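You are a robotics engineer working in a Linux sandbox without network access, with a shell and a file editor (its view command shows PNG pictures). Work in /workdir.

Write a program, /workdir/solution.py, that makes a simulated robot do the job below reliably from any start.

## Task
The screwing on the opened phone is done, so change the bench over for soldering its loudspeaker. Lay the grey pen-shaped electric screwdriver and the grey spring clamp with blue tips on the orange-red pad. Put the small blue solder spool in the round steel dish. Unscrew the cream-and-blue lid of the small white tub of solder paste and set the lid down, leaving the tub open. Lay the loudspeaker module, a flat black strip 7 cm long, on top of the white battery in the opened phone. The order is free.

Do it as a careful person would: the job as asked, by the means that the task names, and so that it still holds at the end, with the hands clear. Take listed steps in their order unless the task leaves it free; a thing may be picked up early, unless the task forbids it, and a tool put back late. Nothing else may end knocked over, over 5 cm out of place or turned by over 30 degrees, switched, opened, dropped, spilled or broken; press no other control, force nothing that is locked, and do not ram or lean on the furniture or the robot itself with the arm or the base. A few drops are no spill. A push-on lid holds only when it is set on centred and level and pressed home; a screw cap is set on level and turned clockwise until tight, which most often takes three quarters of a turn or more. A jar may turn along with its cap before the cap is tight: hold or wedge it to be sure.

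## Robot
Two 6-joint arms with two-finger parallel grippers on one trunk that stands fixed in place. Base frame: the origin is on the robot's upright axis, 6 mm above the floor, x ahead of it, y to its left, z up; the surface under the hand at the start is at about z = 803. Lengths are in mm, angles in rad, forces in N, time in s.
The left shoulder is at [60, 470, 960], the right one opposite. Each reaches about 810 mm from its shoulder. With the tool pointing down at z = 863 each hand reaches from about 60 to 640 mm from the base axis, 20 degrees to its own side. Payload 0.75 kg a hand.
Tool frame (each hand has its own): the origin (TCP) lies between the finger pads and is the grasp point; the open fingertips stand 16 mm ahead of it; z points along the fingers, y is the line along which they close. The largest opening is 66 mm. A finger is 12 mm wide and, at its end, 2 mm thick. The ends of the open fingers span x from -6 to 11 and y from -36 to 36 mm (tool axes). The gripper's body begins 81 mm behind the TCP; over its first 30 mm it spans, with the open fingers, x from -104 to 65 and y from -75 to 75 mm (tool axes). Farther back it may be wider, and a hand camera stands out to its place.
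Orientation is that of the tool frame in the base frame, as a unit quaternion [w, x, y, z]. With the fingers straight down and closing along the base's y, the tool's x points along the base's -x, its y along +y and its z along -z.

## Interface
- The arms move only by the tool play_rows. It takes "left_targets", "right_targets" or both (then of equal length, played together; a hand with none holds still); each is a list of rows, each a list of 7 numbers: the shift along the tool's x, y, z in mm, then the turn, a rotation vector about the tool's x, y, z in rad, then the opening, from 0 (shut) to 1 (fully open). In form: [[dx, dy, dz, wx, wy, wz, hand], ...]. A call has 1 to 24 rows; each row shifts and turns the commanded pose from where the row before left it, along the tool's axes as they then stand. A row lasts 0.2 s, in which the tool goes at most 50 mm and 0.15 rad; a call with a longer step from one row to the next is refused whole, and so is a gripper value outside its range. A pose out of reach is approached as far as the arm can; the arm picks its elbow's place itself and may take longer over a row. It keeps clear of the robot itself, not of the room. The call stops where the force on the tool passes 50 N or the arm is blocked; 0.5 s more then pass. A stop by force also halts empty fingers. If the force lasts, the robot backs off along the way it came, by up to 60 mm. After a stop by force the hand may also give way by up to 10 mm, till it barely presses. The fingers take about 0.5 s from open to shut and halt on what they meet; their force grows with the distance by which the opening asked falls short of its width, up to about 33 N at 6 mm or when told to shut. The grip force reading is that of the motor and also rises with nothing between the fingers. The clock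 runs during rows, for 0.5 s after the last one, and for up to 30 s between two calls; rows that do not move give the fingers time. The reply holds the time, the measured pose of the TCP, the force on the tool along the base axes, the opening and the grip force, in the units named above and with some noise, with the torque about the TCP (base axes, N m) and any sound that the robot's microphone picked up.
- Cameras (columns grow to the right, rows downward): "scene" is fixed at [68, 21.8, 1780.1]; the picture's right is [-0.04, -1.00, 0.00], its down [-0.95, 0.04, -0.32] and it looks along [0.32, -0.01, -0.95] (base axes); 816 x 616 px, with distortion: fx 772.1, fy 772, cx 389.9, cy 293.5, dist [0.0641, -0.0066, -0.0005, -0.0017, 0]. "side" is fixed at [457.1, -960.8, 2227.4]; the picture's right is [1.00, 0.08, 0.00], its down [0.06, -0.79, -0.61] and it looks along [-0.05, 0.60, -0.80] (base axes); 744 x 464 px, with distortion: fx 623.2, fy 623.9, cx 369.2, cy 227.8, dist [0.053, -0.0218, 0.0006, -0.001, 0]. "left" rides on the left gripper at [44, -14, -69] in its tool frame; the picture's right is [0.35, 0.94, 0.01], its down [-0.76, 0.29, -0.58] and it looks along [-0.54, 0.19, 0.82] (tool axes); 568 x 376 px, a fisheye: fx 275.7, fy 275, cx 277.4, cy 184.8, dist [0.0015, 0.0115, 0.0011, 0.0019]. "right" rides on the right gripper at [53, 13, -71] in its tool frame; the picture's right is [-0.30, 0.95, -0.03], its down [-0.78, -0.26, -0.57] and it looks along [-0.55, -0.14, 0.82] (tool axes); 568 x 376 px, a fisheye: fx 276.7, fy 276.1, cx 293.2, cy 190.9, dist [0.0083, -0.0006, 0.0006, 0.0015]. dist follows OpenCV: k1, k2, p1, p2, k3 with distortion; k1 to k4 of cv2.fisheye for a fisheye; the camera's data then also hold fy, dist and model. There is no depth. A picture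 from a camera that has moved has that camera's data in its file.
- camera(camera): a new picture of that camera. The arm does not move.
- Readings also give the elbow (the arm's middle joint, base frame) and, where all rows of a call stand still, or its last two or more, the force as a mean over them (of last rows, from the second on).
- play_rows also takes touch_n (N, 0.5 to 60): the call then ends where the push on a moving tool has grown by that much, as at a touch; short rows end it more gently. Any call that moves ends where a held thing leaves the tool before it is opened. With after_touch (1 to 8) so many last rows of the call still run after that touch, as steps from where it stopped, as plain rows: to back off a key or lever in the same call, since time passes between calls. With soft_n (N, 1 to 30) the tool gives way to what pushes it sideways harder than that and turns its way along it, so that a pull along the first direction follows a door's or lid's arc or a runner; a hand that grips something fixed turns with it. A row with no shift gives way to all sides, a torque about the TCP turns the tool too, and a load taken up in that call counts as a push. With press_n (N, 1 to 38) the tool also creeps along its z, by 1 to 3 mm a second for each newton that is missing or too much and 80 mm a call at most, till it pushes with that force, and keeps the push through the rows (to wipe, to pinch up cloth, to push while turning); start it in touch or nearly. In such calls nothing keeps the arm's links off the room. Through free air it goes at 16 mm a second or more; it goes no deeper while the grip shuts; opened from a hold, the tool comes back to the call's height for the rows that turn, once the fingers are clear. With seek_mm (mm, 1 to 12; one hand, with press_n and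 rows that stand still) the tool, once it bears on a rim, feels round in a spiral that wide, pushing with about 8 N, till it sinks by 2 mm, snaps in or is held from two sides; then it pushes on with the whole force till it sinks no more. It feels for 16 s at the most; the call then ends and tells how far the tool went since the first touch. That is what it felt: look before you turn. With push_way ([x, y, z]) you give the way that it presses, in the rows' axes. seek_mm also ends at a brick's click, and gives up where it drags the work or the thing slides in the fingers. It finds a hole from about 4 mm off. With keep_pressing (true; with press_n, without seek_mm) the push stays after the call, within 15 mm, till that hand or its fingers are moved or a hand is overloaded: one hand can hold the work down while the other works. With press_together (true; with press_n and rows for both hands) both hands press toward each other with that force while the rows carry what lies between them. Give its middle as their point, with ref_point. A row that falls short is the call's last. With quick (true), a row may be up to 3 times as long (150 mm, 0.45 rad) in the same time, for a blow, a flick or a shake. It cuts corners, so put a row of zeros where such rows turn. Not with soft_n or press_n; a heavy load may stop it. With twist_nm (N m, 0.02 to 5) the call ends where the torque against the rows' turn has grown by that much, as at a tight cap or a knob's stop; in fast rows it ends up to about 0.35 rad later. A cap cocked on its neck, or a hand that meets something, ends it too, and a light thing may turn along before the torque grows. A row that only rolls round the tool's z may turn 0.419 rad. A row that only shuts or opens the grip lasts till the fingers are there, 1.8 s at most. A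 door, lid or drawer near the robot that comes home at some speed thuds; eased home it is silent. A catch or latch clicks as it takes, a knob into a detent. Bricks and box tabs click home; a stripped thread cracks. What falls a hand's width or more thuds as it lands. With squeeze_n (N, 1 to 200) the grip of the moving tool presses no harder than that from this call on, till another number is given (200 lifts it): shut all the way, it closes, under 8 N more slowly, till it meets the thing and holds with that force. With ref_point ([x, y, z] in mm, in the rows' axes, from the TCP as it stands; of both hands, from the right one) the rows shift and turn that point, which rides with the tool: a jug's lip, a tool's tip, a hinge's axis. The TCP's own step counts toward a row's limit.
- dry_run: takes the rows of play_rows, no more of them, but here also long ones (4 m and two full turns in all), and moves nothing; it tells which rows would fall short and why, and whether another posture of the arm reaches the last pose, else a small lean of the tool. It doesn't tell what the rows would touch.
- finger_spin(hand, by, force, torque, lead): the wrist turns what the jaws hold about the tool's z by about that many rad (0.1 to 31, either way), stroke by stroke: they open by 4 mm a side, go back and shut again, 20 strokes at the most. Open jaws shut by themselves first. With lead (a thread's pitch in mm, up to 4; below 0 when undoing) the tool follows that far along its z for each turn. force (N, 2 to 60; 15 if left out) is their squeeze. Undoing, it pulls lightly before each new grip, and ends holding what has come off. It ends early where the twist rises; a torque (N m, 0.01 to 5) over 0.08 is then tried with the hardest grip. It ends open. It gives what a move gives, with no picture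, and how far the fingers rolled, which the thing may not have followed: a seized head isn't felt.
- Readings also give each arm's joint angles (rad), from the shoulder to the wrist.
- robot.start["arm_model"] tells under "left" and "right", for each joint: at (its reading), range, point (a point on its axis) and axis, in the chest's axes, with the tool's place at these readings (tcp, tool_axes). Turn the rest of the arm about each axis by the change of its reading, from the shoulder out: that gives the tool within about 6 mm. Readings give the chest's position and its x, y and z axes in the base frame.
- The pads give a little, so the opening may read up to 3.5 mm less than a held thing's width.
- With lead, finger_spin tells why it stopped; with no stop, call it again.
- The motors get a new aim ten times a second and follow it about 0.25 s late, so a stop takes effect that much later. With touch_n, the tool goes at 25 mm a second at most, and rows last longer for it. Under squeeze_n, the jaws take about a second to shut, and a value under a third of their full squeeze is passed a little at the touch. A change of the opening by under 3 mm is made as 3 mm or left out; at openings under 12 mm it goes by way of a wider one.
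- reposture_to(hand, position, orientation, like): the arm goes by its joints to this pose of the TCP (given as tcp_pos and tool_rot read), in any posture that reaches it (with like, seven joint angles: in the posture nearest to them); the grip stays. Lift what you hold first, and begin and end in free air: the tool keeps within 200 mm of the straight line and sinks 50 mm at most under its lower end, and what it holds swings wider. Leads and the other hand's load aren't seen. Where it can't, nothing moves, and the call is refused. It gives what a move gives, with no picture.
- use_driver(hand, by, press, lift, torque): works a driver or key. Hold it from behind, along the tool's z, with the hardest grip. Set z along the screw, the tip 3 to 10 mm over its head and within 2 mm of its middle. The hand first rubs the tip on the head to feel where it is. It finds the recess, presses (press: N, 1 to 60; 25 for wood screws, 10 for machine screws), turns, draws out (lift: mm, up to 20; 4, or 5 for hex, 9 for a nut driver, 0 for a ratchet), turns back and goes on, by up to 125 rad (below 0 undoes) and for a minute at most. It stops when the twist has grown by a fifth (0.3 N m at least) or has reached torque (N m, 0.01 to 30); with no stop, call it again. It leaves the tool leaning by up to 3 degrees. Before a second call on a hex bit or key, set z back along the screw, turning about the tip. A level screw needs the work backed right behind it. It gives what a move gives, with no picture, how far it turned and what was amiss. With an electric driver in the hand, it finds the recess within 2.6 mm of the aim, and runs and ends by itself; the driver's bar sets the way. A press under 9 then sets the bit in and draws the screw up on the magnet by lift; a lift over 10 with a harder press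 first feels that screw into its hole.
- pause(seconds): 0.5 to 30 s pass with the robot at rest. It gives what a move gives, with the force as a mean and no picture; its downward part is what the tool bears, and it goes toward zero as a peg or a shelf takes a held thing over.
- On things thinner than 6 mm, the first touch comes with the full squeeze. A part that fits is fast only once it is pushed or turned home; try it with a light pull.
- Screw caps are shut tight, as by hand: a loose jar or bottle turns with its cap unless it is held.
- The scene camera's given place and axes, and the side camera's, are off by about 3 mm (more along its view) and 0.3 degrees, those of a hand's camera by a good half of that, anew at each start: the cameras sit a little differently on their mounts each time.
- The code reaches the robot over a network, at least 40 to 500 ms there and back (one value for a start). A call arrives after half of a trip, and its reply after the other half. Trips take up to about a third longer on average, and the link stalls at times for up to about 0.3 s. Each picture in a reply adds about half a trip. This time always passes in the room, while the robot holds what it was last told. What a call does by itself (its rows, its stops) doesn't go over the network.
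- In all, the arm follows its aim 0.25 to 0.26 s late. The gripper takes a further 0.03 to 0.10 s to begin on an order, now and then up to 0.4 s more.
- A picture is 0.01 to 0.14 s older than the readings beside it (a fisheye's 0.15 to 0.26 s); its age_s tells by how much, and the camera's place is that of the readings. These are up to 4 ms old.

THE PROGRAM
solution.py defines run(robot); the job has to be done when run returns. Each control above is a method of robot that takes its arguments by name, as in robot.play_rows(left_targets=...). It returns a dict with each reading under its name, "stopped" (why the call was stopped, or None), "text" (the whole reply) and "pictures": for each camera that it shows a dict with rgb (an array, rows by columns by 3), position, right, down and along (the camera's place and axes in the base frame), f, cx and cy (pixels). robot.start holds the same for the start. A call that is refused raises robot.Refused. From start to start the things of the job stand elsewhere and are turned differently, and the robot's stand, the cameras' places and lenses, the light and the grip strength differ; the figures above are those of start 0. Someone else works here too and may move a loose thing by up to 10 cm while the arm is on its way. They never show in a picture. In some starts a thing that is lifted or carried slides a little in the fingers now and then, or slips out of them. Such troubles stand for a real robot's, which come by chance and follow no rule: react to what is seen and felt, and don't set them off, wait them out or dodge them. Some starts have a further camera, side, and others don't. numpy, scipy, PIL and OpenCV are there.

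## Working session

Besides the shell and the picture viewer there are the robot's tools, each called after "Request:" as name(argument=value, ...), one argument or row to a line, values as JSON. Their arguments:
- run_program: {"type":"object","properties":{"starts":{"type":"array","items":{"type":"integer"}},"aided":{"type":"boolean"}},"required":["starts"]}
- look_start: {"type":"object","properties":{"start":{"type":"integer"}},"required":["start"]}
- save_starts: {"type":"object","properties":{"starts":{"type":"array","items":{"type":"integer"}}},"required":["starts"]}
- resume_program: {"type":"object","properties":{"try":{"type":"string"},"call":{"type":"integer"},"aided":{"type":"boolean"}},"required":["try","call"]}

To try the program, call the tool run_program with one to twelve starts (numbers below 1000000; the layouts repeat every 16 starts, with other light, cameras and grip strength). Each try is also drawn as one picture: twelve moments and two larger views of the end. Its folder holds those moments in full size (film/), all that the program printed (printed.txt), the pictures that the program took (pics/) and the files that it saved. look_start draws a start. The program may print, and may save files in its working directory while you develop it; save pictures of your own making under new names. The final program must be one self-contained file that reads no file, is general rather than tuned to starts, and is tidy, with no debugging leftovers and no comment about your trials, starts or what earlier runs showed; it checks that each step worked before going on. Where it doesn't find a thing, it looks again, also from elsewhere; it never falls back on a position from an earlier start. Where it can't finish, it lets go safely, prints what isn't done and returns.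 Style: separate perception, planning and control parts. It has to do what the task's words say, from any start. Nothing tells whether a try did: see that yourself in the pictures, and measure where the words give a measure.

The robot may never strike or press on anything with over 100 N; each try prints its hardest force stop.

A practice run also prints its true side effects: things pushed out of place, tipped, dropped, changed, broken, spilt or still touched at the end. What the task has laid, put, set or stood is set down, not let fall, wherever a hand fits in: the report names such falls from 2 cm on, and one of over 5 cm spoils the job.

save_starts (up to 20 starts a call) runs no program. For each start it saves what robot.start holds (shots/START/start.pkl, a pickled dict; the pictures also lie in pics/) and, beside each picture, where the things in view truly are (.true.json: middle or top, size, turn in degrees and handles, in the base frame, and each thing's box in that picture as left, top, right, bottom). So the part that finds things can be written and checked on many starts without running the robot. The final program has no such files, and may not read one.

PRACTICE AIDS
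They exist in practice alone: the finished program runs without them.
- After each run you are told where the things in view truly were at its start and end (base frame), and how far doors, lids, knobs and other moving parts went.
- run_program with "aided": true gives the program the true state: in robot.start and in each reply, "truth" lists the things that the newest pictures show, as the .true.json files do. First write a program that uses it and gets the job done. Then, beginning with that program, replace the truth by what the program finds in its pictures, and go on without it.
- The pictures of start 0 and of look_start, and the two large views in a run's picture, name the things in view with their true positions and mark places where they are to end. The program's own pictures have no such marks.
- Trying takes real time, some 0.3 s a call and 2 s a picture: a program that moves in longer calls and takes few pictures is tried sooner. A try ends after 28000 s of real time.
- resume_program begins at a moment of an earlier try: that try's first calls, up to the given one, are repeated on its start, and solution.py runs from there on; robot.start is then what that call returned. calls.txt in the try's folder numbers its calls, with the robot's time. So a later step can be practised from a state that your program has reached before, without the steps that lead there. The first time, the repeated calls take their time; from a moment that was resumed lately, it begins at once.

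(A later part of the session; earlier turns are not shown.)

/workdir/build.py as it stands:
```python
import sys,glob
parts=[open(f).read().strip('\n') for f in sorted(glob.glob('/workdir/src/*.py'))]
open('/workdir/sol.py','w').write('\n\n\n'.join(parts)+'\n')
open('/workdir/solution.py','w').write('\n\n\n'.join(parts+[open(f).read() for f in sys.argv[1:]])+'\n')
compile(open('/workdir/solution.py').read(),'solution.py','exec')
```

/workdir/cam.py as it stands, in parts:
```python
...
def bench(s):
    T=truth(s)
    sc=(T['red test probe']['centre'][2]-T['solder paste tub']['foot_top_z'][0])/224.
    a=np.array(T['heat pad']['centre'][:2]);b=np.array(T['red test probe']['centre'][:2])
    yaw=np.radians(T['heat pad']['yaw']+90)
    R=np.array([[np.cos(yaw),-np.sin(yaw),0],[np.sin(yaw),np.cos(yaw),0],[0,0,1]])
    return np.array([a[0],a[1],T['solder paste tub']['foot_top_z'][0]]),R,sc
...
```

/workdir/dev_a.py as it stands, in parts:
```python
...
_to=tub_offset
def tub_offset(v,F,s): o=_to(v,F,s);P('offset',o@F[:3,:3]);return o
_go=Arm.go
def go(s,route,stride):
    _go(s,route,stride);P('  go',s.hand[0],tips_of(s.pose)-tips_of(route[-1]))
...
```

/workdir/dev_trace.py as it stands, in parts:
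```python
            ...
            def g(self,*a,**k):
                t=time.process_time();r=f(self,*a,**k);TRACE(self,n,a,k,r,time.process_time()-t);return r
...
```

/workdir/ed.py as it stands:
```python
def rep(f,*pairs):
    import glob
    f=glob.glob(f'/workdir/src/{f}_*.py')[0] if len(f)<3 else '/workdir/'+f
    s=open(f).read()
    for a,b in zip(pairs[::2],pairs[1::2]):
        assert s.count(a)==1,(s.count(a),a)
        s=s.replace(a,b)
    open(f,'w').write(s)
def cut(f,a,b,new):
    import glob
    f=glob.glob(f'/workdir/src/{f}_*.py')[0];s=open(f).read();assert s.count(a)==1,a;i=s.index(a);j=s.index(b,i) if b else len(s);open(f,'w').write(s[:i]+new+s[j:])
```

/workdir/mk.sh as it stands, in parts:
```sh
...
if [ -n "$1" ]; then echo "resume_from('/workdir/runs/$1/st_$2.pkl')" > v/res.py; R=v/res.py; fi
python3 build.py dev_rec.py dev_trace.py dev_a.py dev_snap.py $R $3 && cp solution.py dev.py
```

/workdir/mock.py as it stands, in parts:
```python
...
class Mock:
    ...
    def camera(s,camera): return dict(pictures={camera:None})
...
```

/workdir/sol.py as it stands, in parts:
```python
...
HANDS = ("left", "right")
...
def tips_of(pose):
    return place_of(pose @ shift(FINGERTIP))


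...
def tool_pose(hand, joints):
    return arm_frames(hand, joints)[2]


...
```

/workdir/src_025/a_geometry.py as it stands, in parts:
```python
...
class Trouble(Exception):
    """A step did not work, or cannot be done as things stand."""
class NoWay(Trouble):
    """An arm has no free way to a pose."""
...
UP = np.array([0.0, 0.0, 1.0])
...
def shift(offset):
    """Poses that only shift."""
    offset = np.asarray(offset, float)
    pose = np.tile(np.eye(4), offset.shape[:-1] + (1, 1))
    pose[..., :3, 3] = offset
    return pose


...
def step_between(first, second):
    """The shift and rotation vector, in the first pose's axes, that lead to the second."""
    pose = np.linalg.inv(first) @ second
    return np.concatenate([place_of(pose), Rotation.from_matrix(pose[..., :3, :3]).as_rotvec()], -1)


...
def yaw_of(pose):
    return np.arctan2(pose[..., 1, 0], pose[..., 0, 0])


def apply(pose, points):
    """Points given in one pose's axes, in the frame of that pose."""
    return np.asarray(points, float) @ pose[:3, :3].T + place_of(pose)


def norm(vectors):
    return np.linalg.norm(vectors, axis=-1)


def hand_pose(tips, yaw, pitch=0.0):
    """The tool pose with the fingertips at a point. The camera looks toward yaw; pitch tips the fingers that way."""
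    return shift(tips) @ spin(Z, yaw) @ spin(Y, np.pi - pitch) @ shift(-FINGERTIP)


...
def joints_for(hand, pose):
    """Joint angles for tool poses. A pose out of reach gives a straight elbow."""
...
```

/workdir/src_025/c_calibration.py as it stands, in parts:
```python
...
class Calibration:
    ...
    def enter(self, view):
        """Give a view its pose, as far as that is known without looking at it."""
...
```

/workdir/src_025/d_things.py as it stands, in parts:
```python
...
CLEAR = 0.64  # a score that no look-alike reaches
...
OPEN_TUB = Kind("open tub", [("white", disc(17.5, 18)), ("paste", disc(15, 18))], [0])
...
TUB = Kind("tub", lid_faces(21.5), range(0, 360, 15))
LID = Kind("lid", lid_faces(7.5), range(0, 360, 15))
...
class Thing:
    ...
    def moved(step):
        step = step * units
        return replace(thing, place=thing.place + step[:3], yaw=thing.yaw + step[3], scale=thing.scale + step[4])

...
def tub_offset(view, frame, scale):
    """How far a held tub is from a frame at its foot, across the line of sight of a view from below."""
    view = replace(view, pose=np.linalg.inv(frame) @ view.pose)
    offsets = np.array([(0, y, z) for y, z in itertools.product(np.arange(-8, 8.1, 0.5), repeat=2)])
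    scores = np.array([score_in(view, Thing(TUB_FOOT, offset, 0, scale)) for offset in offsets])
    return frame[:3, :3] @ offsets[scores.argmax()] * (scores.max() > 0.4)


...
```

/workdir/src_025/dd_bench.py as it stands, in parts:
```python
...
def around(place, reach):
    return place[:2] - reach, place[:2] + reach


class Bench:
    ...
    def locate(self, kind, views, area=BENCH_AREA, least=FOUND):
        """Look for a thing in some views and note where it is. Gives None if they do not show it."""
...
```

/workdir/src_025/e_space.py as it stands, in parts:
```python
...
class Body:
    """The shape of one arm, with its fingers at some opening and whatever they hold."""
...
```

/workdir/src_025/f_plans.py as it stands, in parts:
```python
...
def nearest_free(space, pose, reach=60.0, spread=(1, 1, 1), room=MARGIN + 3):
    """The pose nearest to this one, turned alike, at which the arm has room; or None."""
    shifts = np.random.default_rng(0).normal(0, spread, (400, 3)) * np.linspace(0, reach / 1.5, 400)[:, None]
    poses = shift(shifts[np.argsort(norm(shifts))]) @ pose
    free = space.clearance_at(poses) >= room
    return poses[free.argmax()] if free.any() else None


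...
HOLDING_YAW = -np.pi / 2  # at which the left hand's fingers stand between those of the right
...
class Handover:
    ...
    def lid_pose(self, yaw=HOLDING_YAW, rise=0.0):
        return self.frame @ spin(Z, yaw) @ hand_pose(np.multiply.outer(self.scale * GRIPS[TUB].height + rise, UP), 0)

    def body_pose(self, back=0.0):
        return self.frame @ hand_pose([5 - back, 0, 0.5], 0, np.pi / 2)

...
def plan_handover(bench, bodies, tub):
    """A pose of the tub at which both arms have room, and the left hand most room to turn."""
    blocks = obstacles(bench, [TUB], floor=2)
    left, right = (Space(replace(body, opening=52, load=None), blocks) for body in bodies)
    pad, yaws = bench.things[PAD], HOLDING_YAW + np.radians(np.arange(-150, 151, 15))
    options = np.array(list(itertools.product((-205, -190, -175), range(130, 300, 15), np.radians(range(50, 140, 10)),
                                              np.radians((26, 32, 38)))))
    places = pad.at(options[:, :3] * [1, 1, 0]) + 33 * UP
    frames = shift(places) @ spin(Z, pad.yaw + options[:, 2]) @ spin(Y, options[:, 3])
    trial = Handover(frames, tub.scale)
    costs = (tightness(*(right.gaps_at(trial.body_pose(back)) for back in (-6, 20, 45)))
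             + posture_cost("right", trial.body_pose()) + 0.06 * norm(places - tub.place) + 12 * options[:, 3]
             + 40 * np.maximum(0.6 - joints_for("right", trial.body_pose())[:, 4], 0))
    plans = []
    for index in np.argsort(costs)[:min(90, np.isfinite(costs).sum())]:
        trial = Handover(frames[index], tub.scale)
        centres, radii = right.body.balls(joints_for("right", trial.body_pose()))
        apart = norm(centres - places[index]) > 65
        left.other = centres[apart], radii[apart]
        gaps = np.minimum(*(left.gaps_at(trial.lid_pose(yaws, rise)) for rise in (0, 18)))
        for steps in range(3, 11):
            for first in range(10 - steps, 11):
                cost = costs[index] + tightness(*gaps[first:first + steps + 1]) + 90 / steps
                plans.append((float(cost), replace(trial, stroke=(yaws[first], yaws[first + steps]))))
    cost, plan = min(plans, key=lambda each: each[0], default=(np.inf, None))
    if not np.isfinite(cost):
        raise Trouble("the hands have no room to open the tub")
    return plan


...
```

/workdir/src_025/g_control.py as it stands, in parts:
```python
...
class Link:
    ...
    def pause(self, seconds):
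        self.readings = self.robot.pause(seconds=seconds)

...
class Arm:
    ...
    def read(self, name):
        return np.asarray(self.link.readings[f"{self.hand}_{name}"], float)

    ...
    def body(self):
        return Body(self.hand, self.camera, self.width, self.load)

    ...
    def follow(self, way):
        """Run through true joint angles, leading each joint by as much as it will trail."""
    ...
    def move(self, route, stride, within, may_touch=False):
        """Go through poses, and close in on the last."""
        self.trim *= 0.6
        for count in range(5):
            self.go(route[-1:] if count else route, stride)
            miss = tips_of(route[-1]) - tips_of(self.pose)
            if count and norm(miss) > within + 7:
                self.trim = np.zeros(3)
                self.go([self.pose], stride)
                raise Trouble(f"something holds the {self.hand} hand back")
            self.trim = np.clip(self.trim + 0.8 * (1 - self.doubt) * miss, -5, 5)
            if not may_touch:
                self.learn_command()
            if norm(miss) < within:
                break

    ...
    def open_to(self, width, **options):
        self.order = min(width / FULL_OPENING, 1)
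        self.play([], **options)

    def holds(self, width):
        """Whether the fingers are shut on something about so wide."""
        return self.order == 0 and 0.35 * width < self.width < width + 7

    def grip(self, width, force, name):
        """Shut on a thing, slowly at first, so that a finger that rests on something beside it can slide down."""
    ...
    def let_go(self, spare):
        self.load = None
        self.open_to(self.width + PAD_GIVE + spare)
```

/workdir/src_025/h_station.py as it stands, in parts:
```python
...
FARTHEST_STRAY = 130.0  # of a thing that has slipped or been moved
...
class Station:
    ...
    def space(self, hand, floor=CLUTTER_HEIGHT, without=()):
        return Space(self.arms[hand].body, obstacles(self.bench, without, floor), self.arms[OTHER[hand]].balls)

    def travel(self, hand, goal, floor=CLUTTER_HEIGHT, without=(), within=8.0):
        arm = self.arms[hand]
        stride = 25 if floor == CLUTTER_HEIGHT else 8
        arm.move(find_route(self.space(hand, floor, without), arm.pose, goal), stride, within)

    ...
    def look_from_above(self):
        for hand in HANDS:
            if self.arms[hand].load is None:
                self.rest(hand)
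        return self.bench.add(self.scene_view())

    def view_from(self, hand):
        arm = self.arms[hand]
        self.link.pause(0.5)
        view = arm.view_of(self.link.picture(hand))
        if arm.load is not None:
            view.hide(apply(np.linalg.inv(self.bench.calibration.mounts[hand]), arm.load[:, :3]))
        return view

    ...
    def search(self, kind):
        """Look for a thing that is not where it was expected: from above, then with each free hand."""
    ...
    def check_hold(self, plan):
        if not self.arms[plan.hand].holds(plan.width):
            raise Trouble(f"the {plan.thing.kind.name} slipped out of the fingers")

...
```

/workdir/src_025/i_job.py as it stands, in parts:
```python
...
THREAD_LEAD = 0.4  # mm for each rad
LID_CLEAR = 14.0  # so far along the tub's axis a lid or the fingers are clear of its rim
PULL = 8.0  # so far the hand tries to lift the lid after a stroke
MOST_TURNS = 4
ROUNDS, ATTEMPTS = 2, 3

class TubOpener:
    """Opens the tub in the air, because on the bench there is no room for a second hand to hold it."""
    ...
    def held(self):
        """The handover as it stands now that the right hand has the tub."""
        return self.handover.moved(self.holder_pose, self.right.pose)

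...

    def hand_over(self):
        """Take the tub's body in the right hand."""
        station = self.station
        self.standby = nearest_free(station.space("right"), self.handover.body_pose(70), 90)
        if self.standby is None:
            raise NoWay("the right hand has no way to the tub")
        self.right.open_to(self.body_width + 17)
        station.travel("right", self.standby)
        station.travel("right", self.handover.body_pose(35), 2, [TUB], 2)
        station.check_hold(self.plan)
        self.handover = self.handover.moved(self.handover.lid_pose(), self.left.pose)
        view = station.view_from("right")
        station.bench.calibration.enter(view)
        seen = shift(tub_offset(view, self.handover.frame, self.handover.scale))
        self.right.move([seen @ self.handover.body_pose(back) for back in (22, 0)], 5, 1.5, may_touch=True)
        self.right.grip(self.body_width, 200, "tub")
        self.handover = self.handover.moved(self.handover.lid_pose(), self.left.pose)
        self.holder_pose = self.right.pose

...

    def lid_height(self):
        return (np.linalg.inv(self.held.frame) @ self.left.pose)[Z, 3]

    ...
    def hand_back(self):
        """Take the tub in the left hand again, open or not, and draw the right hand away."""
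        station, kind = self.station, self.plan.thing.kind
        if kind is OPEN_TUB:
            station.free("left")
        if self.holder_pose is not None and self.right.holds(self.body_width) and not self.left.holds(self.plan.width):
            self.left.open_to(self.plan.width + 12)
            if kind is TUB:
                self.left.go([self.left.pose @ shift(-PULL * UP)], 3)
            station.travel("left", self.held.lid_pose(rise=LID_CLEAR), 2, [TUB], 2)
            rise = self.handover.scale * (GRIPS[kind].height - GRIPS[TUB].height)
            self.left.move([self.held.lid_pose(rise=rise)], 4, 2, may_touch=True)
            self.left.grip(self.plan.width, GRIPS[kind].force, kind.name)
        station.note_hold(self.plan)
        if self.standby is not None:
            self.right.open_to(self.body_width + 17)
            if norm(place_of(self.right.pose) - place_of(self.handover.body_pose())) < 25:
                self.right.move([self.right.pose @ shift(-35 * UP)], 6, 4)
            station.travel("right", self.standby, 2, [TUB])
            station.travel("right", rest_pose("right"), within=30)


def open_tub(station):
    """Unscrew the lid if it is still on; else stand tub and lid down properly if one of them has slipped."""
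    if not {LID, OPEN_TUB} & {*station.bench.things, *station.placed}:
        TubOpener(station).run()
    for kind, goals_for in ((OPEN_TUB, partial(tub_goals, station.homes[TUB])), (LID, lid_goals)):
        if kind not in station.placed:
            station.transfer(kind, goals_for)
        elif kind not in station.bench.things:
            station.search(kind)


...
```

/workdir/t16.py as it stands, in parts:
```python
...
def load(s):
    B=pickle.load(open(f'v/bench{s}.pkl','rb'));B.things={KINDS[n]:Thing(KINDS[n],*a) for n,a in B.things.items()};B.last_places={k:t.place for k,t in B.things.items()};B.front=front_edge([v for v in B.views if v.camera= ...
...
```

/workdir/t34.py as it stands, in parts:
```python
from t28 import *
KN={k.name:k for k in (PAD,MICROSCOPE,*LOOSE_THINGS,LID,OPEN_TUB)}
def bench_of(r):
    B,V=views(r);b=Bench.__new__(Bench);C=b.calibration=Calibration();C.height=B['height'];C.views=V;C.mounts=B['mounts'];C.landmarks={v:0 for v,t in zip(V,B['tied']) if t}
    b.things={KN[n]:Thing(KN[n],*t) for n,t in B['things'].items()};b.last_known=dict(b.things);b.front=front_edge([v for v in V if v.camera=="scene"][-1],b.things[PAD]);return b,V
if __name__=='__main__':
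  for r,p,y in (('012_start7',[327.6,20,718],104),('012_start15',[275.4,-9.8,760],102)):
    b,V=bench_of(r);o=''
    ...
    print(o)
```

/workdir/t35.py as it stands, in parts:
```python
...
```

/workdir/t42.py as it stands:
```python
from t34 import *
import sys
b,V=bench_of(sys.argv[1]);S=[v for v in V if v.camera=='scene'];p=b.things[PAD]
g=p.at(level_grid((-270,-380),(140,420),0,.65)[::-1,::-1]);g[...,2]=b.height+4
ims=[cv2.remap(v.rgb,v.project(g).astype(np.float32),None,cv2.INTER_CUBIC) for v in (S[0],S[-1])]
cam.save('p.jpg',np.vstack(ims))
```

View /workdir/v/p.jpg

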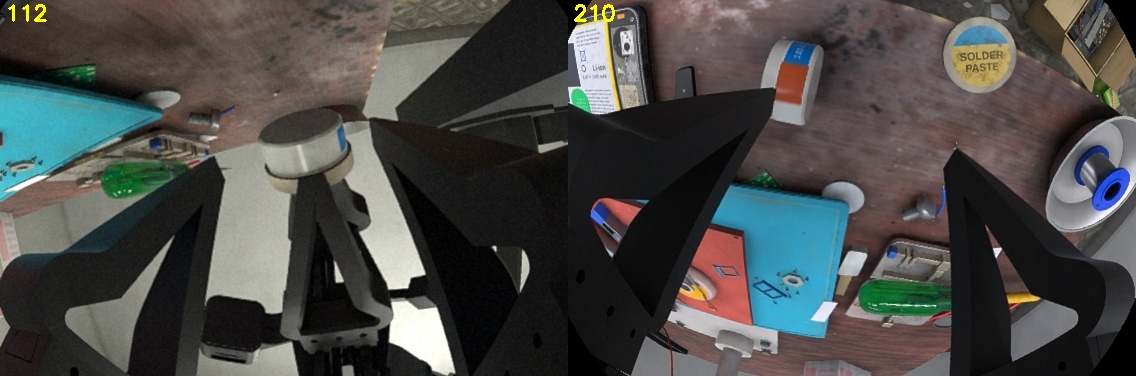

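```bash
cd /workdir && awk '$1>=110 && $1<=129' runs/025_start37/trace.txt | grep "  go" | cut -c1-60 | tr -s ' ' | tr '\n' ';'; python3 - <<'E'
import pickle,numpy as np
np.set_printoptions(precision=1,suppress=True,linewidth=150)
L=pickle.load(open('/workdir/runs/025_start37/log.pkl','rb'))
print()
for i in range(110,130):
    n,k,r=L[i]
    if 't' in r: print(i,[x[0] for x in k if 'targ' in x],*(np.array(r[a]) for a in('left_tcp_pos','right_tcp_pos','left_force','right_force')))
F=pickle.load(open('/workdir/runs/025_start37/follow.pkl','rb'))
for f in F:
    if 110<=f['i']<=118: print(f['i'],(f['way'][-1]-f['q0'])*1e3,(f['q1']-f['q0'])*1e3)
E
```

```text
110 go r [ 0.9 0.4 -1.4];113 go r [ 1.3 0.5 -1.7];114 go r [-0.3 -0.7 -2.3];115 go r [1. 0.7 2.4];116 go r [-1.2 -0.9 -2. ];117 go r [-1. 1.1 3.2];120 go l [-1.6 0.2 -0.4];121 go l [2.6 0.9 1.1];122 go l [2.7 0.7 1.3];123 go l [2. 0.9 1.4];124 go l [1.5 1. 1.2];125 go l [ 0.4 0.2 -1.7];129 go l [ 0.1 -0.8 -1.9];
110 ['r'] [354.2 200.7 873.3] [355.  144.4 869.9] [12.6 -6.7 -4.2] [-11.9 -17.7   4.2]
111 [] [354.2 200.7 873.3] [355.  144.4 869.9] [12.6 -6.7 -5.3] [-11.2 -18.1   4.8]
113 ['r'] [354.2 200.7 873.3] [353.3 175.6 853. ] [13.3 -6.9 -5. ] [-13.  -21.    4.9]
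114 ['r'] [354.2 200.7 873.3] [351.7 174.4 852.3] [12.7 -7.6 -6.1] [14.6 20.2 -9.6]
115 ['r'] [354.2 200.7 873.3] [352.9 175.7 857. ] [12.6 -6.6 -4.6] [-1.4 -2.4 -7.2]
116 ['r'] [354.2 200.7 873.3] [350.7 174.2 852.6] [12.3 -7.4 -5.5] [15.7 22.9 -8.2]
117 ['r'] [354.2 200.7 873.3] [351.  176.1 857.7] [11.5 -5.9 -5.2] [-0.8 -2.2 -7.8]
118 ['r'] [354.1 200.7 873.7] [351.1 176.7 860.2] [12.5 -6.3 -4.4] [ 7.6 10.5 -1.4]
119 ['l'] [354.8 201.  874.2] [350.6 176.7 860.2] [13.6 -7.3 -5.1] [ 7.9 10.  -1.4]
120 ['l'] [350.5 203.  881.3] [350.6 176.8 860.2] [10.3 -4.7 -2.5] [ 6.9  8.9 -1.8]
121 ['l'] [355.  199.7 876. ] [353.9 174.9 859.5] [-9.7 11.2  8. ] [10.2 11.2 -2.5]
122 ['l'] [354.9 199.5 876.2] [354.1 174.8 859.4] [13.3 -0.8 -2.1] [ 8.9 11.2 -1.6]
123 ['l'] [354.1 199.7 876.3] [353.8 174.9 859.4] [13.   0.9  2. ] [10.  10.  -2.6]
124 ['l'] [353.6 199.9 876.1] [353.2 174.9 859.1] [11.3  1.7  1.8] [ 8.6  9.7 -2.3]
125 ['l'] [352.6 199.2 873.1] [352. 174. 857.] [ 2.4  7.7 13.8] [ 5.   4.3 -2.5]
126 ['l'] [351.7 198.9 871.5] [351.  174.3 856.7] [-3.   9.   9.3] [ 4.3  3.4 -2.6]
127 ['l'] [353.  198.4 870.9] [352.2 173.2 855.8] [-1.2  5.8 10.1] [ 3.3  2.5 -4.1]
128 ['l'] [349.1 201.3 871.9] [349.3 174.7 855.9] [11. -5. -1.] [ 1.4  0.3 -1.5]
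129 ['l'] [344.4 203.7 872.7] [344.7 177.  856.4] [14.3 -3.8 -6.1] [-1.1  0.6 -1.1]
110 [  37.   104.  -148.6  -47.1  -13.6   82.5] [  36.7  113.7 -158.7  -56.7  -13.8   84.3]
113 [  34.9  118.3 -185.   -81.5   -2.6  126.3] [  34.5  132.  -205.  -103.8   -0.1  144.6]
114 [  1.7 -20.2  28.4  24.4  -4.3 -20.4] [  0.9  -7.   17.3  14.6  -4.8 -19.7]
115 [  1.  -13.6   5.9   2.6   2.8   8.4] [ 0.2 -3.9 -4.9 -1.5 -2.8  8.3]
116 [  1.4 -10.4  19.3  13.8   1.6 -11.5] [ 1.3 -0.1 11.8  4.1 -0.3 -6.8]
117 [-0.7 -8.1 -2.9 -0.5  6.2  7.4] [ -0.1  -0.5 -12.5  -2.7   6.6  -0.7]
```

```bash
cd /workdir && cat > rp.py <<'E'
import pickle
def run(robot):
    L=pickle.load(open(f'/workdir/runs/{RUN}/log.pkl','rb'));last=None
    for i in range(A+1,B+1):
        n,k,_=L[i];r=getattr(robot,n)(**k)
        if i in PICS: robot.camera(camera=CAM)
        T=r.get('truth') or [];T=T['things'] if isinstance(T,dict) else T
        o=' '.join(str([round(x) for x in t['centre']]+[round(t.get('yaw',0))]).replace(' ','') for nm in NAMES for t in T if t['name']==nm)
        if o!=last: print(i,o)
        last=o
E
(cat rp.py; echo "RUN,A,B,PICS,CAM,NAMES='025_start37',112,194,(118,126,129,188,189,192),'right',('solder paste tub','tub lid')") > solution.py
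```

```text
(no output)
```

Request:
resume_program(
  try="025_start37",
  call=112,
  aided=true,
)

```text
start 37: the program ran to its end; ended at 520 s after 88 calls; force stops 0; side effects: paste tub was pushed out of place; paste tub is still touched; picture: runs/026_start37/film.png
truly, at the start (base frame, mm): electric screwdriver middle [445.0, -96.0, 822.0], turned -78.0 degrees; heat pad middle [574.0, -9.0, 828.0], turned -85.0 degrees; solder spool middle [328.0, 130.0, 826.0], turned -9.0 degrees; parts dish top [332.0, 344.0, 814.0], turned -102.0 degrees; solder paste tub middle [375.0, 194.0, 821.0], turned -98.0 degrees; loudspeaker module middle [396.0, 84.0, 814.0], turned 5.0 degrees; phone battery middle [376.0, -13.0, 820.0], turned -81.0 degrees; spring clamp middle [391.0, -249.0, 818.0], turned 0.0 degrees; red test probe middle [426.0, 81.0, 1038.0], turned 110.0 degrees; microscope head middle [470.0, 94.0, 1167.0], slid to -0.0 (shut -21.0, open 21.0); focus knob middle [552.0, 142.0, 1167.0], turned to -0.0 degrees (shut -150.0, open 150.0); loosen button middle [449.0, -109.0, 832.0], slid to -0.0 (shut 0.0, open 1.0); tighten button middle [445.0, -92.0, 832.0], slid to -0.0 (shut 0.0, open 1.0); lint-free wipe middle [397.0, -185.0, 815.0], its own corners [[349.0, -157.0, 812.0], [361.0, -228.0, 812.0], [445.0, -213.0, 812.0], [434.0, -146.0, 812.0]], 100% lying open; opened phone middle [378.0, -26.0, 820.0], turned -81.0 degrees; padded envelope middle [385.0, -46.0, 813.0], turned -96.0 degrees
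truly, at the end (base frame, mm): electric screwdriver middle [566.0, -20.0, 839.0], turned -130.0 degrees; heat pad middle [574.0, -9.0, 828.0], turned -85.0 degrees; solder spool middle [330.0, 354.0, 830.0], turned 3.0 degrees; parts dish top [332.0, 345.0, 814.0], turned -103.0 degrees; solder paste tub middle [349.0, 173.0, 861.0], turned 13.0 degrees; loudspeaker module middle [396.0, 84.0, 814.0], turned 5.0 degrees; phone battery middle [376.0, -13.0, 820.0], turned -81.0 degrees; spring clamp middle [530.0, 7.0, 835.0], turned -130.0 degrees; plastic washer middle [418.0, 191.0, 814.0], turned 107.0 degrees; hex bolt middle [409.0, 237.0, 818.0], turned -27.0 degrees; tub lid middle [307.0, 252.0, 814.0], turned 8.0 degrees; wire offcut middle [400.0, 251.0, 813.0], turned -159.0 degrees; small circuit board middle [432.0, 139.0, 813.0], turned -43.0 degrees; plastic block middle [480.0, 217.0, 815.0], turned -85.0 degrees; phone screw middle [500.0, 176.0, 823.0], turned 106.0 degrees; flat screwdriver middle [468.0, 329.0, 838.0], turned -81.0 degrees
truly, parts that move: microscope head slides from -21 (shut) to 21 (open) mm: -0 at the start, -0 to -0 on the way, -0 at the end; focus knob turns from -150 (shut) to 150 (open) degrees: -0 at the start, -0 to -0 on the way, -0 at the end; loosen button slides from 0 (shut) to 1 (open) mm: -0 at the start, -0 to -0 on the way, -0 at the end; tighten button slides from 0 (shut) to 1 (open) mm: -0 at the start, -0 to -0 on the way, -0 at the end; clamp arm turns from 0 (shut) to 26 (open) degrees: -0 at the start, -0 to -0 on the way, -0 at the end; spray trigger turns from 0 (shut) to 22 (open) degrees: -0 at the start, -0 to -0 on the way, -0 at the end; pliers arm turns from 0 (shut) to 28 (open) degrees: -0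 at the start, -0 to -0 on the way, -0 at the end; sprung jaw slides from 0 (shut) to 15 (open) mm: -0 at the start, -0 to -0 on the way, -0 at the end
113 [351,187,855,-70] [350,193,865,-3]
118 [351,187,855,-71] [350,193,864,-4]
119 [351,187,855,-71] [350,193,865,-4]
121 [354,185,853,-71] [353,191,863,-3]
123 [353,185,853,-71] [353,191,863,-3]
125 [353,184,852,-71] [352,191,862,-3]
126 [353,184,851,-71] [352,190,861,-2]
127 [353,183,850,-71] [352,189,860,27]
128 [350,185,850,-71] [349,192,862,150]
129 [345,187,851,-70] [344,194,862,151]
130 [346,187,852,-71] [345,194,864,150]
131 [346,187,852,-71] [346,194,864,150]
132 [346,188,853,-71] [346,195,864,141]
133 [347,188,853,-71] [346,195,864,141]
135 [350,186,852,-71] [349,193,863,141]
137 [349,186,852,-71] [349,193,864,141]
139 [350,185,851,-71] [349,192,863,141]
140 [349,185,851,-71] [348,192,862,141]
141 [351,185,851,-71] [350,192,863,172]
142 [350,185,851,-71] [349,192,864,-73]
143 [346,188,852,-70] [344,195,865,-72]
144 [346,188,853,-71] [346,195,865,-72]
145 [346,188,853,-71] [345,195,865,-99]
146 [341,190,853,-70] [340,197,865,-99]
147 [347,188,853,-71] [346,195,865,-99]
150 [350,186,852,-71] [349,193,864,-100]
151 [350,186,852,-71] [349,194,864,-100]
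152 [349,186,852,-71] [348,194,864,-100]
153 [349,186,853,-71] [348,194,864,-100]
155 [348,187,853,-71] [347,194,865,-104]
156 [343,187,853,-62] [342,194,865,-86]
157 [348,174,861,14] [344,186,873,27]
158 [348,174,861,14] [337,186,876,27]
159 [348,174,861,14] [307,252,814,8]
164 [348,174,861,13] [307,252,814,8]
167 [349,173,861,13] [307,252,814,8]
168 [349,173,860,14] [307,252,814,8]
169 [351,171,860,14] [307,252,814,8]
170 [351,172,861,14] [307,252,814,8]
171 [346,175,861,14] [307,252,814,8]
172 [348,174,861,14] [307,252,814,8]
180 [349,173,861,14] [307,252,814,8]
182 [350,173,861,14] [307,252,814,8]
183 [350,173,861,13] [307,252,814,8]
184 [349,173,861,13] [307,252,814,8]
```

```bash
cd /workdir; python3 - <<'E'
import glob,re,numpy as np
R=[]
for f in sorted(glob.glob('runs/018*/trace.txt')+glob.glob('runs/02[15]*/trace.txt')):
    s=open(f).read();nums=lambda t:[float(x) for x in re.findall(r'-?\d+\.?\d*',t)]
    a=re.search(r'approach tub .*?\[(.*?)\].*goal \[(.*?)\]',s);g=re.search(r"grip \(.*'tub'\).*\[(.*?)\]",s);o=re.search(r'offset \[(.*?)\]',s)
    R.append((nums(a[2])[2]+nums(a[1])[2]-nums(g[1])[2],nums(o[1])[2]))
R=np.array(R);print(R.T.round(1),np.corrcoef(R.T)[0,1],R.mean(0),R.std(0),(R[:,1]-R[:,0]).std())
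E
```

```text
[[ 3.2 -0.5  2.   0.2  0.7  2.4  2.8  2.1  1.1  3.6  2.1  2.1  3.8  3.6
   1.4  3.3  1.5  2.2  2.7 -0.4  0.7  1. ]
 [ 2.5 -2.   1.5 -0.5  0.   1.5  2.   0.5 -0.5  2.5  1.   0.   1.5  1.5
   1.   2.   2.   1.   1.5  0.5  0.5  0.5]] 0.7886039310895461 [1.89090909 0.93181818] [1.23653074 1.0691485 ] 0.7661349815256876
```

```bash
cd /workdir && python3 build.py; cat > t50.py <<'E'
from sol import *
import glob,pickle
np.set_printoptions(precision=1,suppress=True,linewidth=150)
D={}
for f in sorted(glob.glob('runs/02[15]*/follow.pkl')):
    F=pickle.load(open(f,'rb'))
    for h in HANDS:
        aim=None;sense=np.zeros(6);prev=None
        for x in [x for x in F if x['h']==h]:
            if aim is None: aim=x['q0']
            a0,s0=aim.copy(),sense.copy()
            for a in x['way']:
                m=np.abs(a-aim)>.0015;sense=np.where(m,np.sign(a-aim),sense);aim=np.where(m,a,aim)
            if prev is not None and x['i']==prev+1 and len(x['way'])==1 and tips_of(tool_pose(h,aim))[2]>0:
                for j in range(6):
                    k='still' if aim[j]==a0[j] else 'rev' if sense[j]!=s0[j] else 'same'
                    D.setdefault((h,j,k),[]).append((sense[j]*((x['q1']-x['q0'])[j]-(aim-a0)[j])*1e3,abs(aim-a0)[j]*1e3))
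            prev=x['i']
for h in HANDS:
  for j in range(6):
    print(h,j,*(f"{k} n{len(D[h,j,k])} {np.percentile(np.array(D[h,j,k])[:,0],[15,50,85])}" for k in('still','same','rev') if (h,j,k) in D))
E
python3 t50.py
```

```text
left 0 still n74 [-0.4  0.2  1.6] same n77 [-3.2 -0.1  2.5] rev n28 [-2.3 -0.1  2.3]
left 1 still n47 [-0.3  0.6  3.1] same n36 [-4.4 -0.9  2.4] rev n96 [-2.1  2.1  5.7]
left 2 still n41 [-1.   0.6  4.1] same n62 [-2.9  0.3  3.5] rev n76 [-4.3 -0.2  6.6]
left 3 still n88 [-1.8  0.   2. ] same n29 [-8.  -0.7  4.9] rev n62 [-7.6  0.9 10.5]
left 4 still n21 [-1.6  0.3  4.8] same n55 [-3.7  0.6  4.7] rev n103 [-4.8 -0.1  6.6]
left 5 still n55 [-1.3  0.2  3.1] same n48 [-4.6  0.7  4.5] rev n76 [-4.2  1.1 11.5]
right 0 still n71 [-0.2  0.2  1.3] same n32 [-0.8  0.3  3.5] rev n12 [-2.1 -0.7  0.9]
right 1 still n37 [-0.   0.2  1.7] same n16 [-3.8  0.2  3.5] rev n62 [-1.6  1.7  5.6]
right 2 still n18 [0.  0.1 1.7] same n30 [-3.3 -0.4  3.1] rev n67 [-2.2  2.   6.8]
right 3 still n68 [-1.   0.   2.1] same n12 [-3.6  0.5  5.8] rev n35 [-10.1  -4.    4.1]
right 4 still n42 [-0.9  1.2  3.9] same n34 [-5.8 -2.3  4.1] rev n39 [-5.2  0.5  6. ]
right 5 still n50 [-0.4  0.3  2.6] same n23 [-2.3 -0.1  6.9] rev n42 [-5.4 -0.1  7.4]
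```

```bash
cd /workdir && export OMP_NUM_THREADS=1 OPENBLAS_NUM_THREADS=1 && python3 - <<'E'
from ed import *
cut('i','    def hand_over(self):','    def lid_height','''    def reach_for_body(self):
        """Bring the right fingers round the tub's body. Gives the pose that the left hand should have against them."""
        station = self.station
        self.standby = nearest_free(station.space("right"), self.handover.body_pose(70), 90)
        if self.standby is None:
            raise NoWay("the right hand has no way to the tub")
        self.right.open_to(self.body_width + BODY_SPARE)
        station.travel("right", self.standby)
        station.travel("right", self.handover.body_pose(35), 2, [TUB], 2)
        station.check_hold(self.plan)
        self.handover = self.handover.moved(self.handover.lid_pose(), self.left.pose)
        view = station.view_from("right")
        station.bench.calibration.enter(view)
        _, aside, higher = tub_offset(view, self.handover.frame, self.handover.scale)
        self.handover.frame = self.handover.frame @ shift(higher * UP)
        seen = replace(self.handover, frame=self.handover.frame @ shift([0, aside, 0]))
        self.right.move([seen.body_pose(22), seen.body_pose()], 5, 3, may_touch=True)
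        return np.linalg.inv(seen.body_pose()) @ self.left.pose

    def hand_over(self):
        """Take the tub in the right hand, so low that the left fingers have room to turn above it."""
        against = self.reach_for_body()
        before = self.left.pose
        for allowed in (1.5, 2, 3):
            self.station.link.pause(1.0)
            self.left.move([self.right.pose @ against], 3, 1.3, may_touch=True)
            self.right.grip(self.body_width, 200, "tub")
            if abs(step_between(self.right.pose @ against, self.left.pose)[Z]) < allowed:
                self.handover, self.holder_pose = self.handover.moved(before, self.left.pose), self.right.pose
                return
            self.right.open_to(self.body_width + BODY_SPARE)
        raise Trouble("the hands do not line up on the tub")

    def unscrew(self):
        """Turn the lid stroke by stroke, and try it with a light pull after each, until it comes off."""
        first, last = self.handover.stroke
        yaws, yaw = np.linspace(first, last, int((last - first) / 0.1) + 2), HOLDING_YAW
        lid_width = self.left.width
        for turned in np.arange(0, MOST_TURNS * 2 * np.pi, last - first):
            rises = 0.5 + THREAD_LEAD * (min(turned, np.pi) + yaws - first)
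            self.left.let_go(12)
            self.left.move([self.held.lid_pose(each, LID_CLEAR) for each in (yaw, first)], 3, 2)
            self.left.move([self.held.lid_pose(first, rises[0])], 3, 2, may_touch=True)
            self.left.grip(self.plan.width, 200, "lid")
            if self.left.width < lid_width - 2:
                raise Trouble("the left fingers have not shut on the lid")
            turning = self.held.moved(self.held.lid_pose(first, rises[0]), shift(self.left.trim) @ self.left.pose)
            self.left.follow(joints_for("left", turning.lid_pose(yaws, rises)[1:]))
            seated, yaw = self.lid_height(), last
            self.left.go([turning.lid_pose(last, rises[-1] + PULL + min(turned, 6))], 2)
            if not (self.right.holds(self.body_width) and self.left.holds(self.plan.width)):
                raise Trouble("the tub slipped while its lid was turned")
            if self.lid_height() > seated + 0.4 * PULL:
                return
        raise Trouble("the lid does not come off")

''')
rep('i','''MOST_TURNS = 4
''','''BODY_SPARE = 17.0
MOST_TURNS = 3
''','''            self.left.open_to(self.plan.width + 12)
            if kind is TUB:
                self.left.go([self.left.pose @ shift(-PULL * UP)], 3)
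''','''            if kind is TUB:
                self.left.go([self.left.pose @ shift(-LID_CLEAR * UP)], 3)
            self.left.open_to(self.plan.width + 12)
''','''            self.right.open_to(self.body_width + 17)
''','''            self.right.open_to(self.body_width + BODY_SPARE)
''','''    if not {LID, OPEN_TUB} & {*station.bench.things, *station.placed}:
        TubOpener(station).run()
''','''    bench = station.bench
    if TUB in station.homes and TUB in bench.things:  # the lid may have come off in a mishap
        if bench.locate(OPEN_TUB, [station.look_from_above()], around(bench.things[TUB].place, FARTHEST_STRAY), CLEAR):
            del bench.things[TUB]
    if not {LID, OPEN_TUB} & {*bench.things, *station.placed}:
        TubOpener(station).run()
''')
rep('d','''    """How far a held tub is from a frame at its foot, across the line of sight of a view from below."""''','''    """Where a held tub is in a frame near its foot, across the line of sight of a view from below."""''','''return frame[:3, :3] @ offsets[''','''return offsets[''')
rep('dev_a.py',"o@F[:3,:3]","o")
rep('f','''hand_pose([5 - back, 0, 0.5], 0''','''hand_pose([5 - back, 0, 0], 0''',
'''np.arange(-150, 151, 15)''','''np.arange(-180, 181, 15)''','''        for steps in range(3, 11):
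            for first in range(10 - steps, 11):''','''        for steps in range(3, 13):
            for first in range(12 - steps, 13):''')
rep('g','''self.trim + 0.8 * (1 - self.doubt)''','''self.trim + 0.7 * (1 - self.doubt)''','''            if norm(miss) < within:''','''            if norm(miss) < within + 0.25 * count:''')
E
python3 build.py && python3 - <<'E'
from t16 import *
for s in (1,2,3,5,7,10,12,15):
    B=load(s);bs=[Body(h,apply(B.calibration.mounts[h],[0,0,0])-9*UP) for h in HANDS];H=plan_handover(B,bs,B.things[TUB]);print(s,np.degrees([yaw_of(H.frame),np.arccos(H.frame[2,2]),*H.stroke]).round(),np.abs(joints_for('left',H.lid_pose(np.array(H.stroke)))[:,5]).round(1))
E
awk '$1>=160 && $1<=182' runs/025_start36/trace.txt | grep -v " add " | cut -c1-140| tr -s ' '
```

```text
1 [  97.   32. -150.   30.] [1.2 1.9]
2 [  93.   32. -150.   30.] [1.5 1.6]
3 [  99.   32. -150.   30.] [0.7 2.4]
5 [  95.   32. -150.   30.] [1.  2.1]
7 [  96.   32. -150.   30.] [1.8 1.3]
10 [ 102.   38. -150.   30.] [1.2 1.9]
12 [  45.   38. -150.   30.] [1.7 1.4]
15 [  91.   32. -105.   75.] [0.4 2.7]
160 locate open tub ['l'] (array([347.9, 111.2, 799.4]), -42, 1.001, 0.96) 0.2s
160 STEP lay the loudspeaker on the battery
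162 go l [ 1. -1.2 0.1]
162 move l 3 [337.3 8.4 847.1] miss [ 1. -1.2 0.1] 0.1 F [-13.4 23.5 -0.4] w 66.0
164 locate loudspeaker ['l'] (array([357.9, -3.1, 800. ]), 354, 1.025, 0.6) 0.4s
164 approach loudspeaker left cost 70 [-18.4 1.3 -4.3] yaw -1 pitch 4 goal [320.4 -93.7 808.6]
166 go l [ 0.2 -0.7 1. ]
166 move l 2 [338.1 -0.4 822.4] miss [ 0.2 -0.7 1. ] 0.1 F [-10.2 21.6 2.2] w 25.9
167 go l [-1.2 -1.3 2.4]
169 TROUBLE stopped in row 4 (left hand): the force on the tool passed its limit at 50 N (the readings are from after the stop); the command
170 TROUBLE the left hand missed the loudspeaker
172 go l [ 0.8 -1.3 5.7]
173 go l [ 0.3 -0.8 3.8]
173 move l 2 [331.7 8.5 850.8] miss [ 0.3 -0.8 3.8] 0.9 F [ 13.1 -23.3 -1.2] w 10.1
176 go l [-2.3 2.8 -6.5]
176 move l 1 [330.4 11.2 840.5] miss [-2.3 2.8 -6.5] 0.8 F [-11.6 21.3 -0.2] w 66.0
178 locate loudspeaker ['l'] (array([355.8, -9.6, 800.2]), 339, 1.007, 0.63) 0.3s
178 approach loudspeaker left cost 94 [-27.2 1.3 -4.2] yaw -1 pitch 4 goal [320.4 -93.7 808.6]
180 go l [ 2.1 -0.8 3.8]
181 go l [1.1 0.5 0.3]
181 move l 2 [330.7 2.4 814.4] miss [1.1 0.5 0.3] 0.2 F [ 3.4 -5.8 5.5] w 25.9
182 go l [-0.7 -0.6 2.2]
```

```bash
cd /workdir && export OMP_NUM_THREADS=1 OPENBLAS_NUM_THREADS=1; awk '$1>=176 && $1<=214' runs/025_start42/trace.txt | grep -v " add " | cut -c1-120| tr -s ' '; python3 t42.py 025_start42; python3 - <<'E'
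import pickle,numpy as np
np.set_printoptions(precision=1,suppress=True,linewidth=150)
L=pickle.load(open('/workdir/runs/025_start36/log.pkl','rb'))
for i in range(166,171):
    n,k,r=L[i];print(i,*(np.array(r[a]) for a in('left_tcp_pos','left_force','left_gripper_width','left_joint angles')))
E
```

```text
176 locate loudspeaker ['l'] (array([353.9, 82.7, 806.6]), 361, 1.024, 0.68) 0.4s
176 approach loudspeaker left cost 58 [-14.3 4. -4.3] yaw -1 pitch 4 goal [328.1 -12.2 816.6]
178 go l [ 1.1 1. -1.5]
179 go l [-0.4 0.7 -1.3]
179 move l 1 [337.3 87. 827.1] miss [-0.4 0.7 -1.3] 0.5 F [-7.9 14.3 1. ] w 26.6
180 go l [-1.6 -1.1 3. ]
182 grip (np.float64(17.415261189903763), 12, 'loudspeaker') 14.6 9.9 [338.2 85.4 805.6]
183 go l [ 0.2 -0.7 1. ]
183 move l 1 [336.6 84.7 832.7] miss [ 0.2 -0.7 1. ] 0.1 F [ 2.3 -3.7 -8.1] w 14.6
183 take 
184 go l [ 1. 0.5 -2.5]
185 go l [ 1.7 -3.1 11.2]
186 go l [ 1.4 -1.2 3.4]
186 TROUBLE something holds the left hand back
187 go l [-0.6 0.1 -3.5]
188 go l [ 0.3 0.1 -0.5]
188 move l 2 [336.7 85.5 831.2] miss [ 0.3 0.1 -0.5] 0.3 F [-0.8 1.2 -9. ] w 14.6
189 go l [-1. -0.6 2. ]
191 go l [-0.6 -0.2 -0.9]
191 move l 2 [324.6 96.6 853.2] miss [-0.6 -0.2 -0.9] 0.3 F [ 8.5 -12.2 -5.6] w 25.6
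192 set_down 
194 go l [-0.5 1.1 -0.9]
194 move l 1 [323. 95.2 853.2] miss [-0.5 1.1 -0.9] 0.4 F [ 10.2 -15.4 -2.6] w 65.5
196 locate loudspeaker ['l'] (array([366.1, 83. , 806.8]), -1, 1.128, 0.67) 0.4s
197 go l [ 0.3 1.1 -1.7]
197 move l 1 [324.7 96.8 852.4] miss [ 0.3 1.1 -1.7] 0.4 F [ 8.9 -15.9 -3.4] w 65.5
199 locate loudspeaker ['l'] (array([354. , 83.8, 806.8]), 0, 1.045, 0.67) 0.4s
200 go l [ 0.2 -0.4 -1.1]
200 move l 1 [327.1 98.5 853.1] miss [ 0.2 -0.4 -1.1] 0.6 F [ 9.1 -15.1 -3.3] w 65.5
202 locate loudspeaker ['l'] (array([353.7, 83.7, 806.7]), 360, 1.032, 0.69) 0.5s
202 approach loudspeaker left cost 51 [-14.4 1.3 -4.3] yaw -1 pitch 4 goal [328.1 -12.2 816.6]
204 go l [-0.8 0.9 -2.9]
205 go l [ 0.4 -0.3 -0.4]
205 move l 1 [337.7 84.8 828.2] miss [ 0.4 -0.3 -0.4] 0.5 F [-9.1 14.2 0.8] w 26.3
206 go l [-1.5 0. 3. ]
208 grip (np.float64(17.545399145883597), 12, 'loudspeaker') 14.8 9.9 [337.6 84.7 805.4]
209 go l [ 0.5 0.3 -1.1]
209 move l 1 [336.3 85.1 830.6] miss [ 0.5 0.3 -1.1] 0.2 F [ 1.4 1.3 -9. ] w 14.8
209 take 
210 go l [ 0.7 -0.6 -2.2]
210 move l 1 [328.1 -28.9 829.5] miss [ 0.7 -0.6 -2.2] 0.4 F [-13.6 27.1 -0.5] w 14.8
212 locate phone ['l'] None 0.7s
212 locate phone ['l'] None 1.1s
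213 go l [0.8 0.2 2. ]
166 [334.3  -8.5 838.8] [-10.2  21.6   2.2] 25.9 [ 1.1  0.8  0.   1.1 -0.1  1.2 -2.2]
167 [334.7  -9.3 814.6] [ 3.5 -6.9 12.2] 25.9 [ 1.1  0.8  0.   1.1 -0.1  1.1 -2.2]
168 [335.6 -10.8 816.9] [ 5.1 -7.7  3.9] 25.9 [ 1.1  0.8  0.   1.1 -0.1  1.1 -2.2]
169 [334.9  -9.2 818.5] [ 1.4 -3.5  2.3] 13.9 [ 1.1  0.8  0.   1.1 -0.1  1.1 -2.2]
170 [334.9  -9.2 818.6] [-2.2  6.4 -0.1] 0.0 [ 1.1  0.8  0.   1.1 -0.1  1.1 -2.2]
```

View /workdir/v/p.jpg

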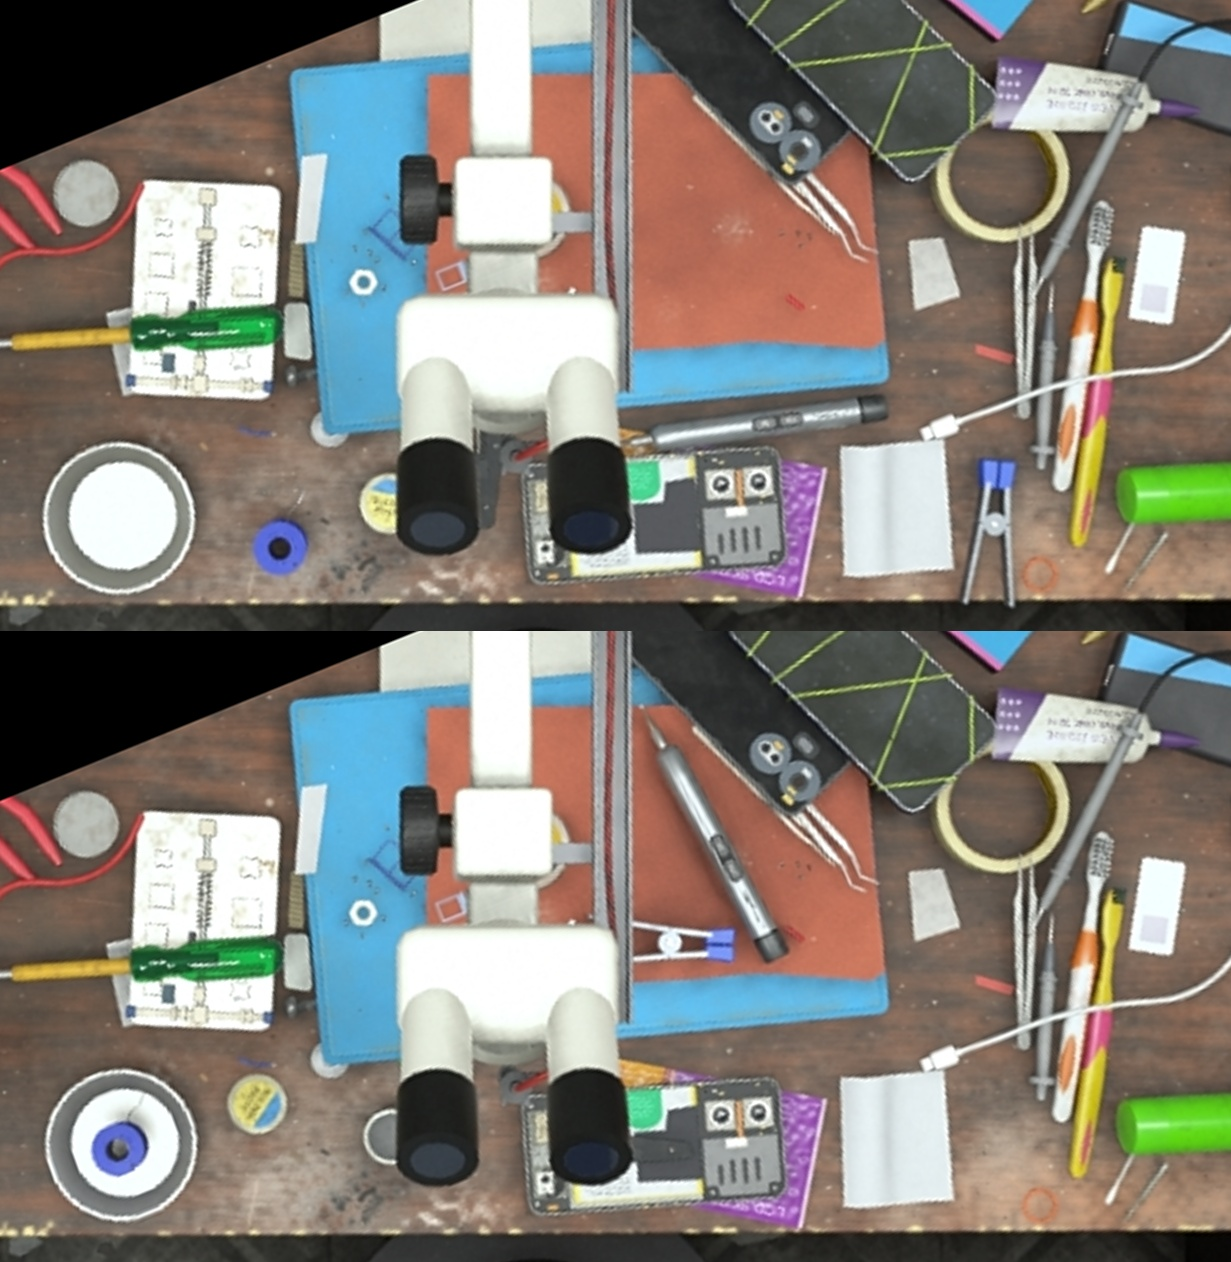

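```bash
cd /workdir && export OMP_NUM_THREADS=1 OPENBLAS_NUM_THREADS=1; python3 - <<'E'
from ed import *
rep('g','''        for count in range(5):
            self.go(route[-1:] if count else route, stride)
            miss = tips_of(route[-1]) - tips_of(self.pose)
            if count and norm(miss) > within + 7:
''','''        miss = np.zeros(3)
        for count in range(5):
            self.go(route[-1:] if count else route, stride)
            former_miss, miss = miss, tips_of(route[-1]) - tips_of(self.pose)
            if former_miss @ miss > (within + 8)**2 and norm(miss) > within + 7:
''')
E
python3 build.py; cat t45.py; ls runs/025_start42 | tr '\n' ' '; grep -h "approach clamp\|approach screw" runs/025*/trace.txt | awk '{printf "%s %s; ",$3,$6}'
```

```text
from t35 import *
import glob,re
RUNS=[r.split('/')[-1] for r in sorted(glob.glob('/workdir/runs/01[78]_*')+glob.glob('/workdir/runs/021_*'))]
def one(r):
    S=st(r,1);b=S.bench;p=b.things[PAD];o=r
    g=p.at(level_grid((-100,-160),(100,150),16,1.0)[::-1,::-1]);v=[v for v in b.views if v.camera=='scene'][0]
    im=sample(v.rgb,v.project(g)).copy();d=b.room('orange',b.ground(DRIVER,p.place),around(p.place,170),b.things[DRIVER])(g);im[d<1]//=3
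    for k in (DRIVER,CLAMP):
        t=b.things[k];pl=plan_transfer(b,[a.body for a in S.arms.values()],t,GRIPS,*pad_goals(b,t));t=pl.thing_at(pl.release);b.note(t)
        for x,y,_ in p.own(t.at(t.kind.edges)): cv2.circle(im,(int(150-y),int(100-x)),0,(0,255,0))
        o+=f' {pl.hand} {pl.cost:.0f} {p.own(t.place)[:2].round()} {np.degrees(t.yaw-p.yaw):.0f}'
    print(o,flush=True);return im
if __name__=='__main__':
    from multiprocessing import Pool
    with Pool(2) as P_: cam.save('p.jpg',cam.grid(P_.map(one,RUNS[2:]),4))
bench.pkl calls.txt film film.png follow.pkl log.pkl pics printed.txt solution.py st_167.pkl st_40.pkl st_58.pkl st_78.pkl st_97.pkl trace.txt screwdriver 3; clamp 20; screwdriver 5; clamp 14; screwdriver 2; clamp 14; screwdriver 17; clamp 35; screwdriver 8; clamp 31; screwdriver 13; clamp 36; screwdriver 14; clamp 14; screwdriver 13; clamp 37; screwdriver 21; clamp 34; screwdriver 6; clamp 31; 
```

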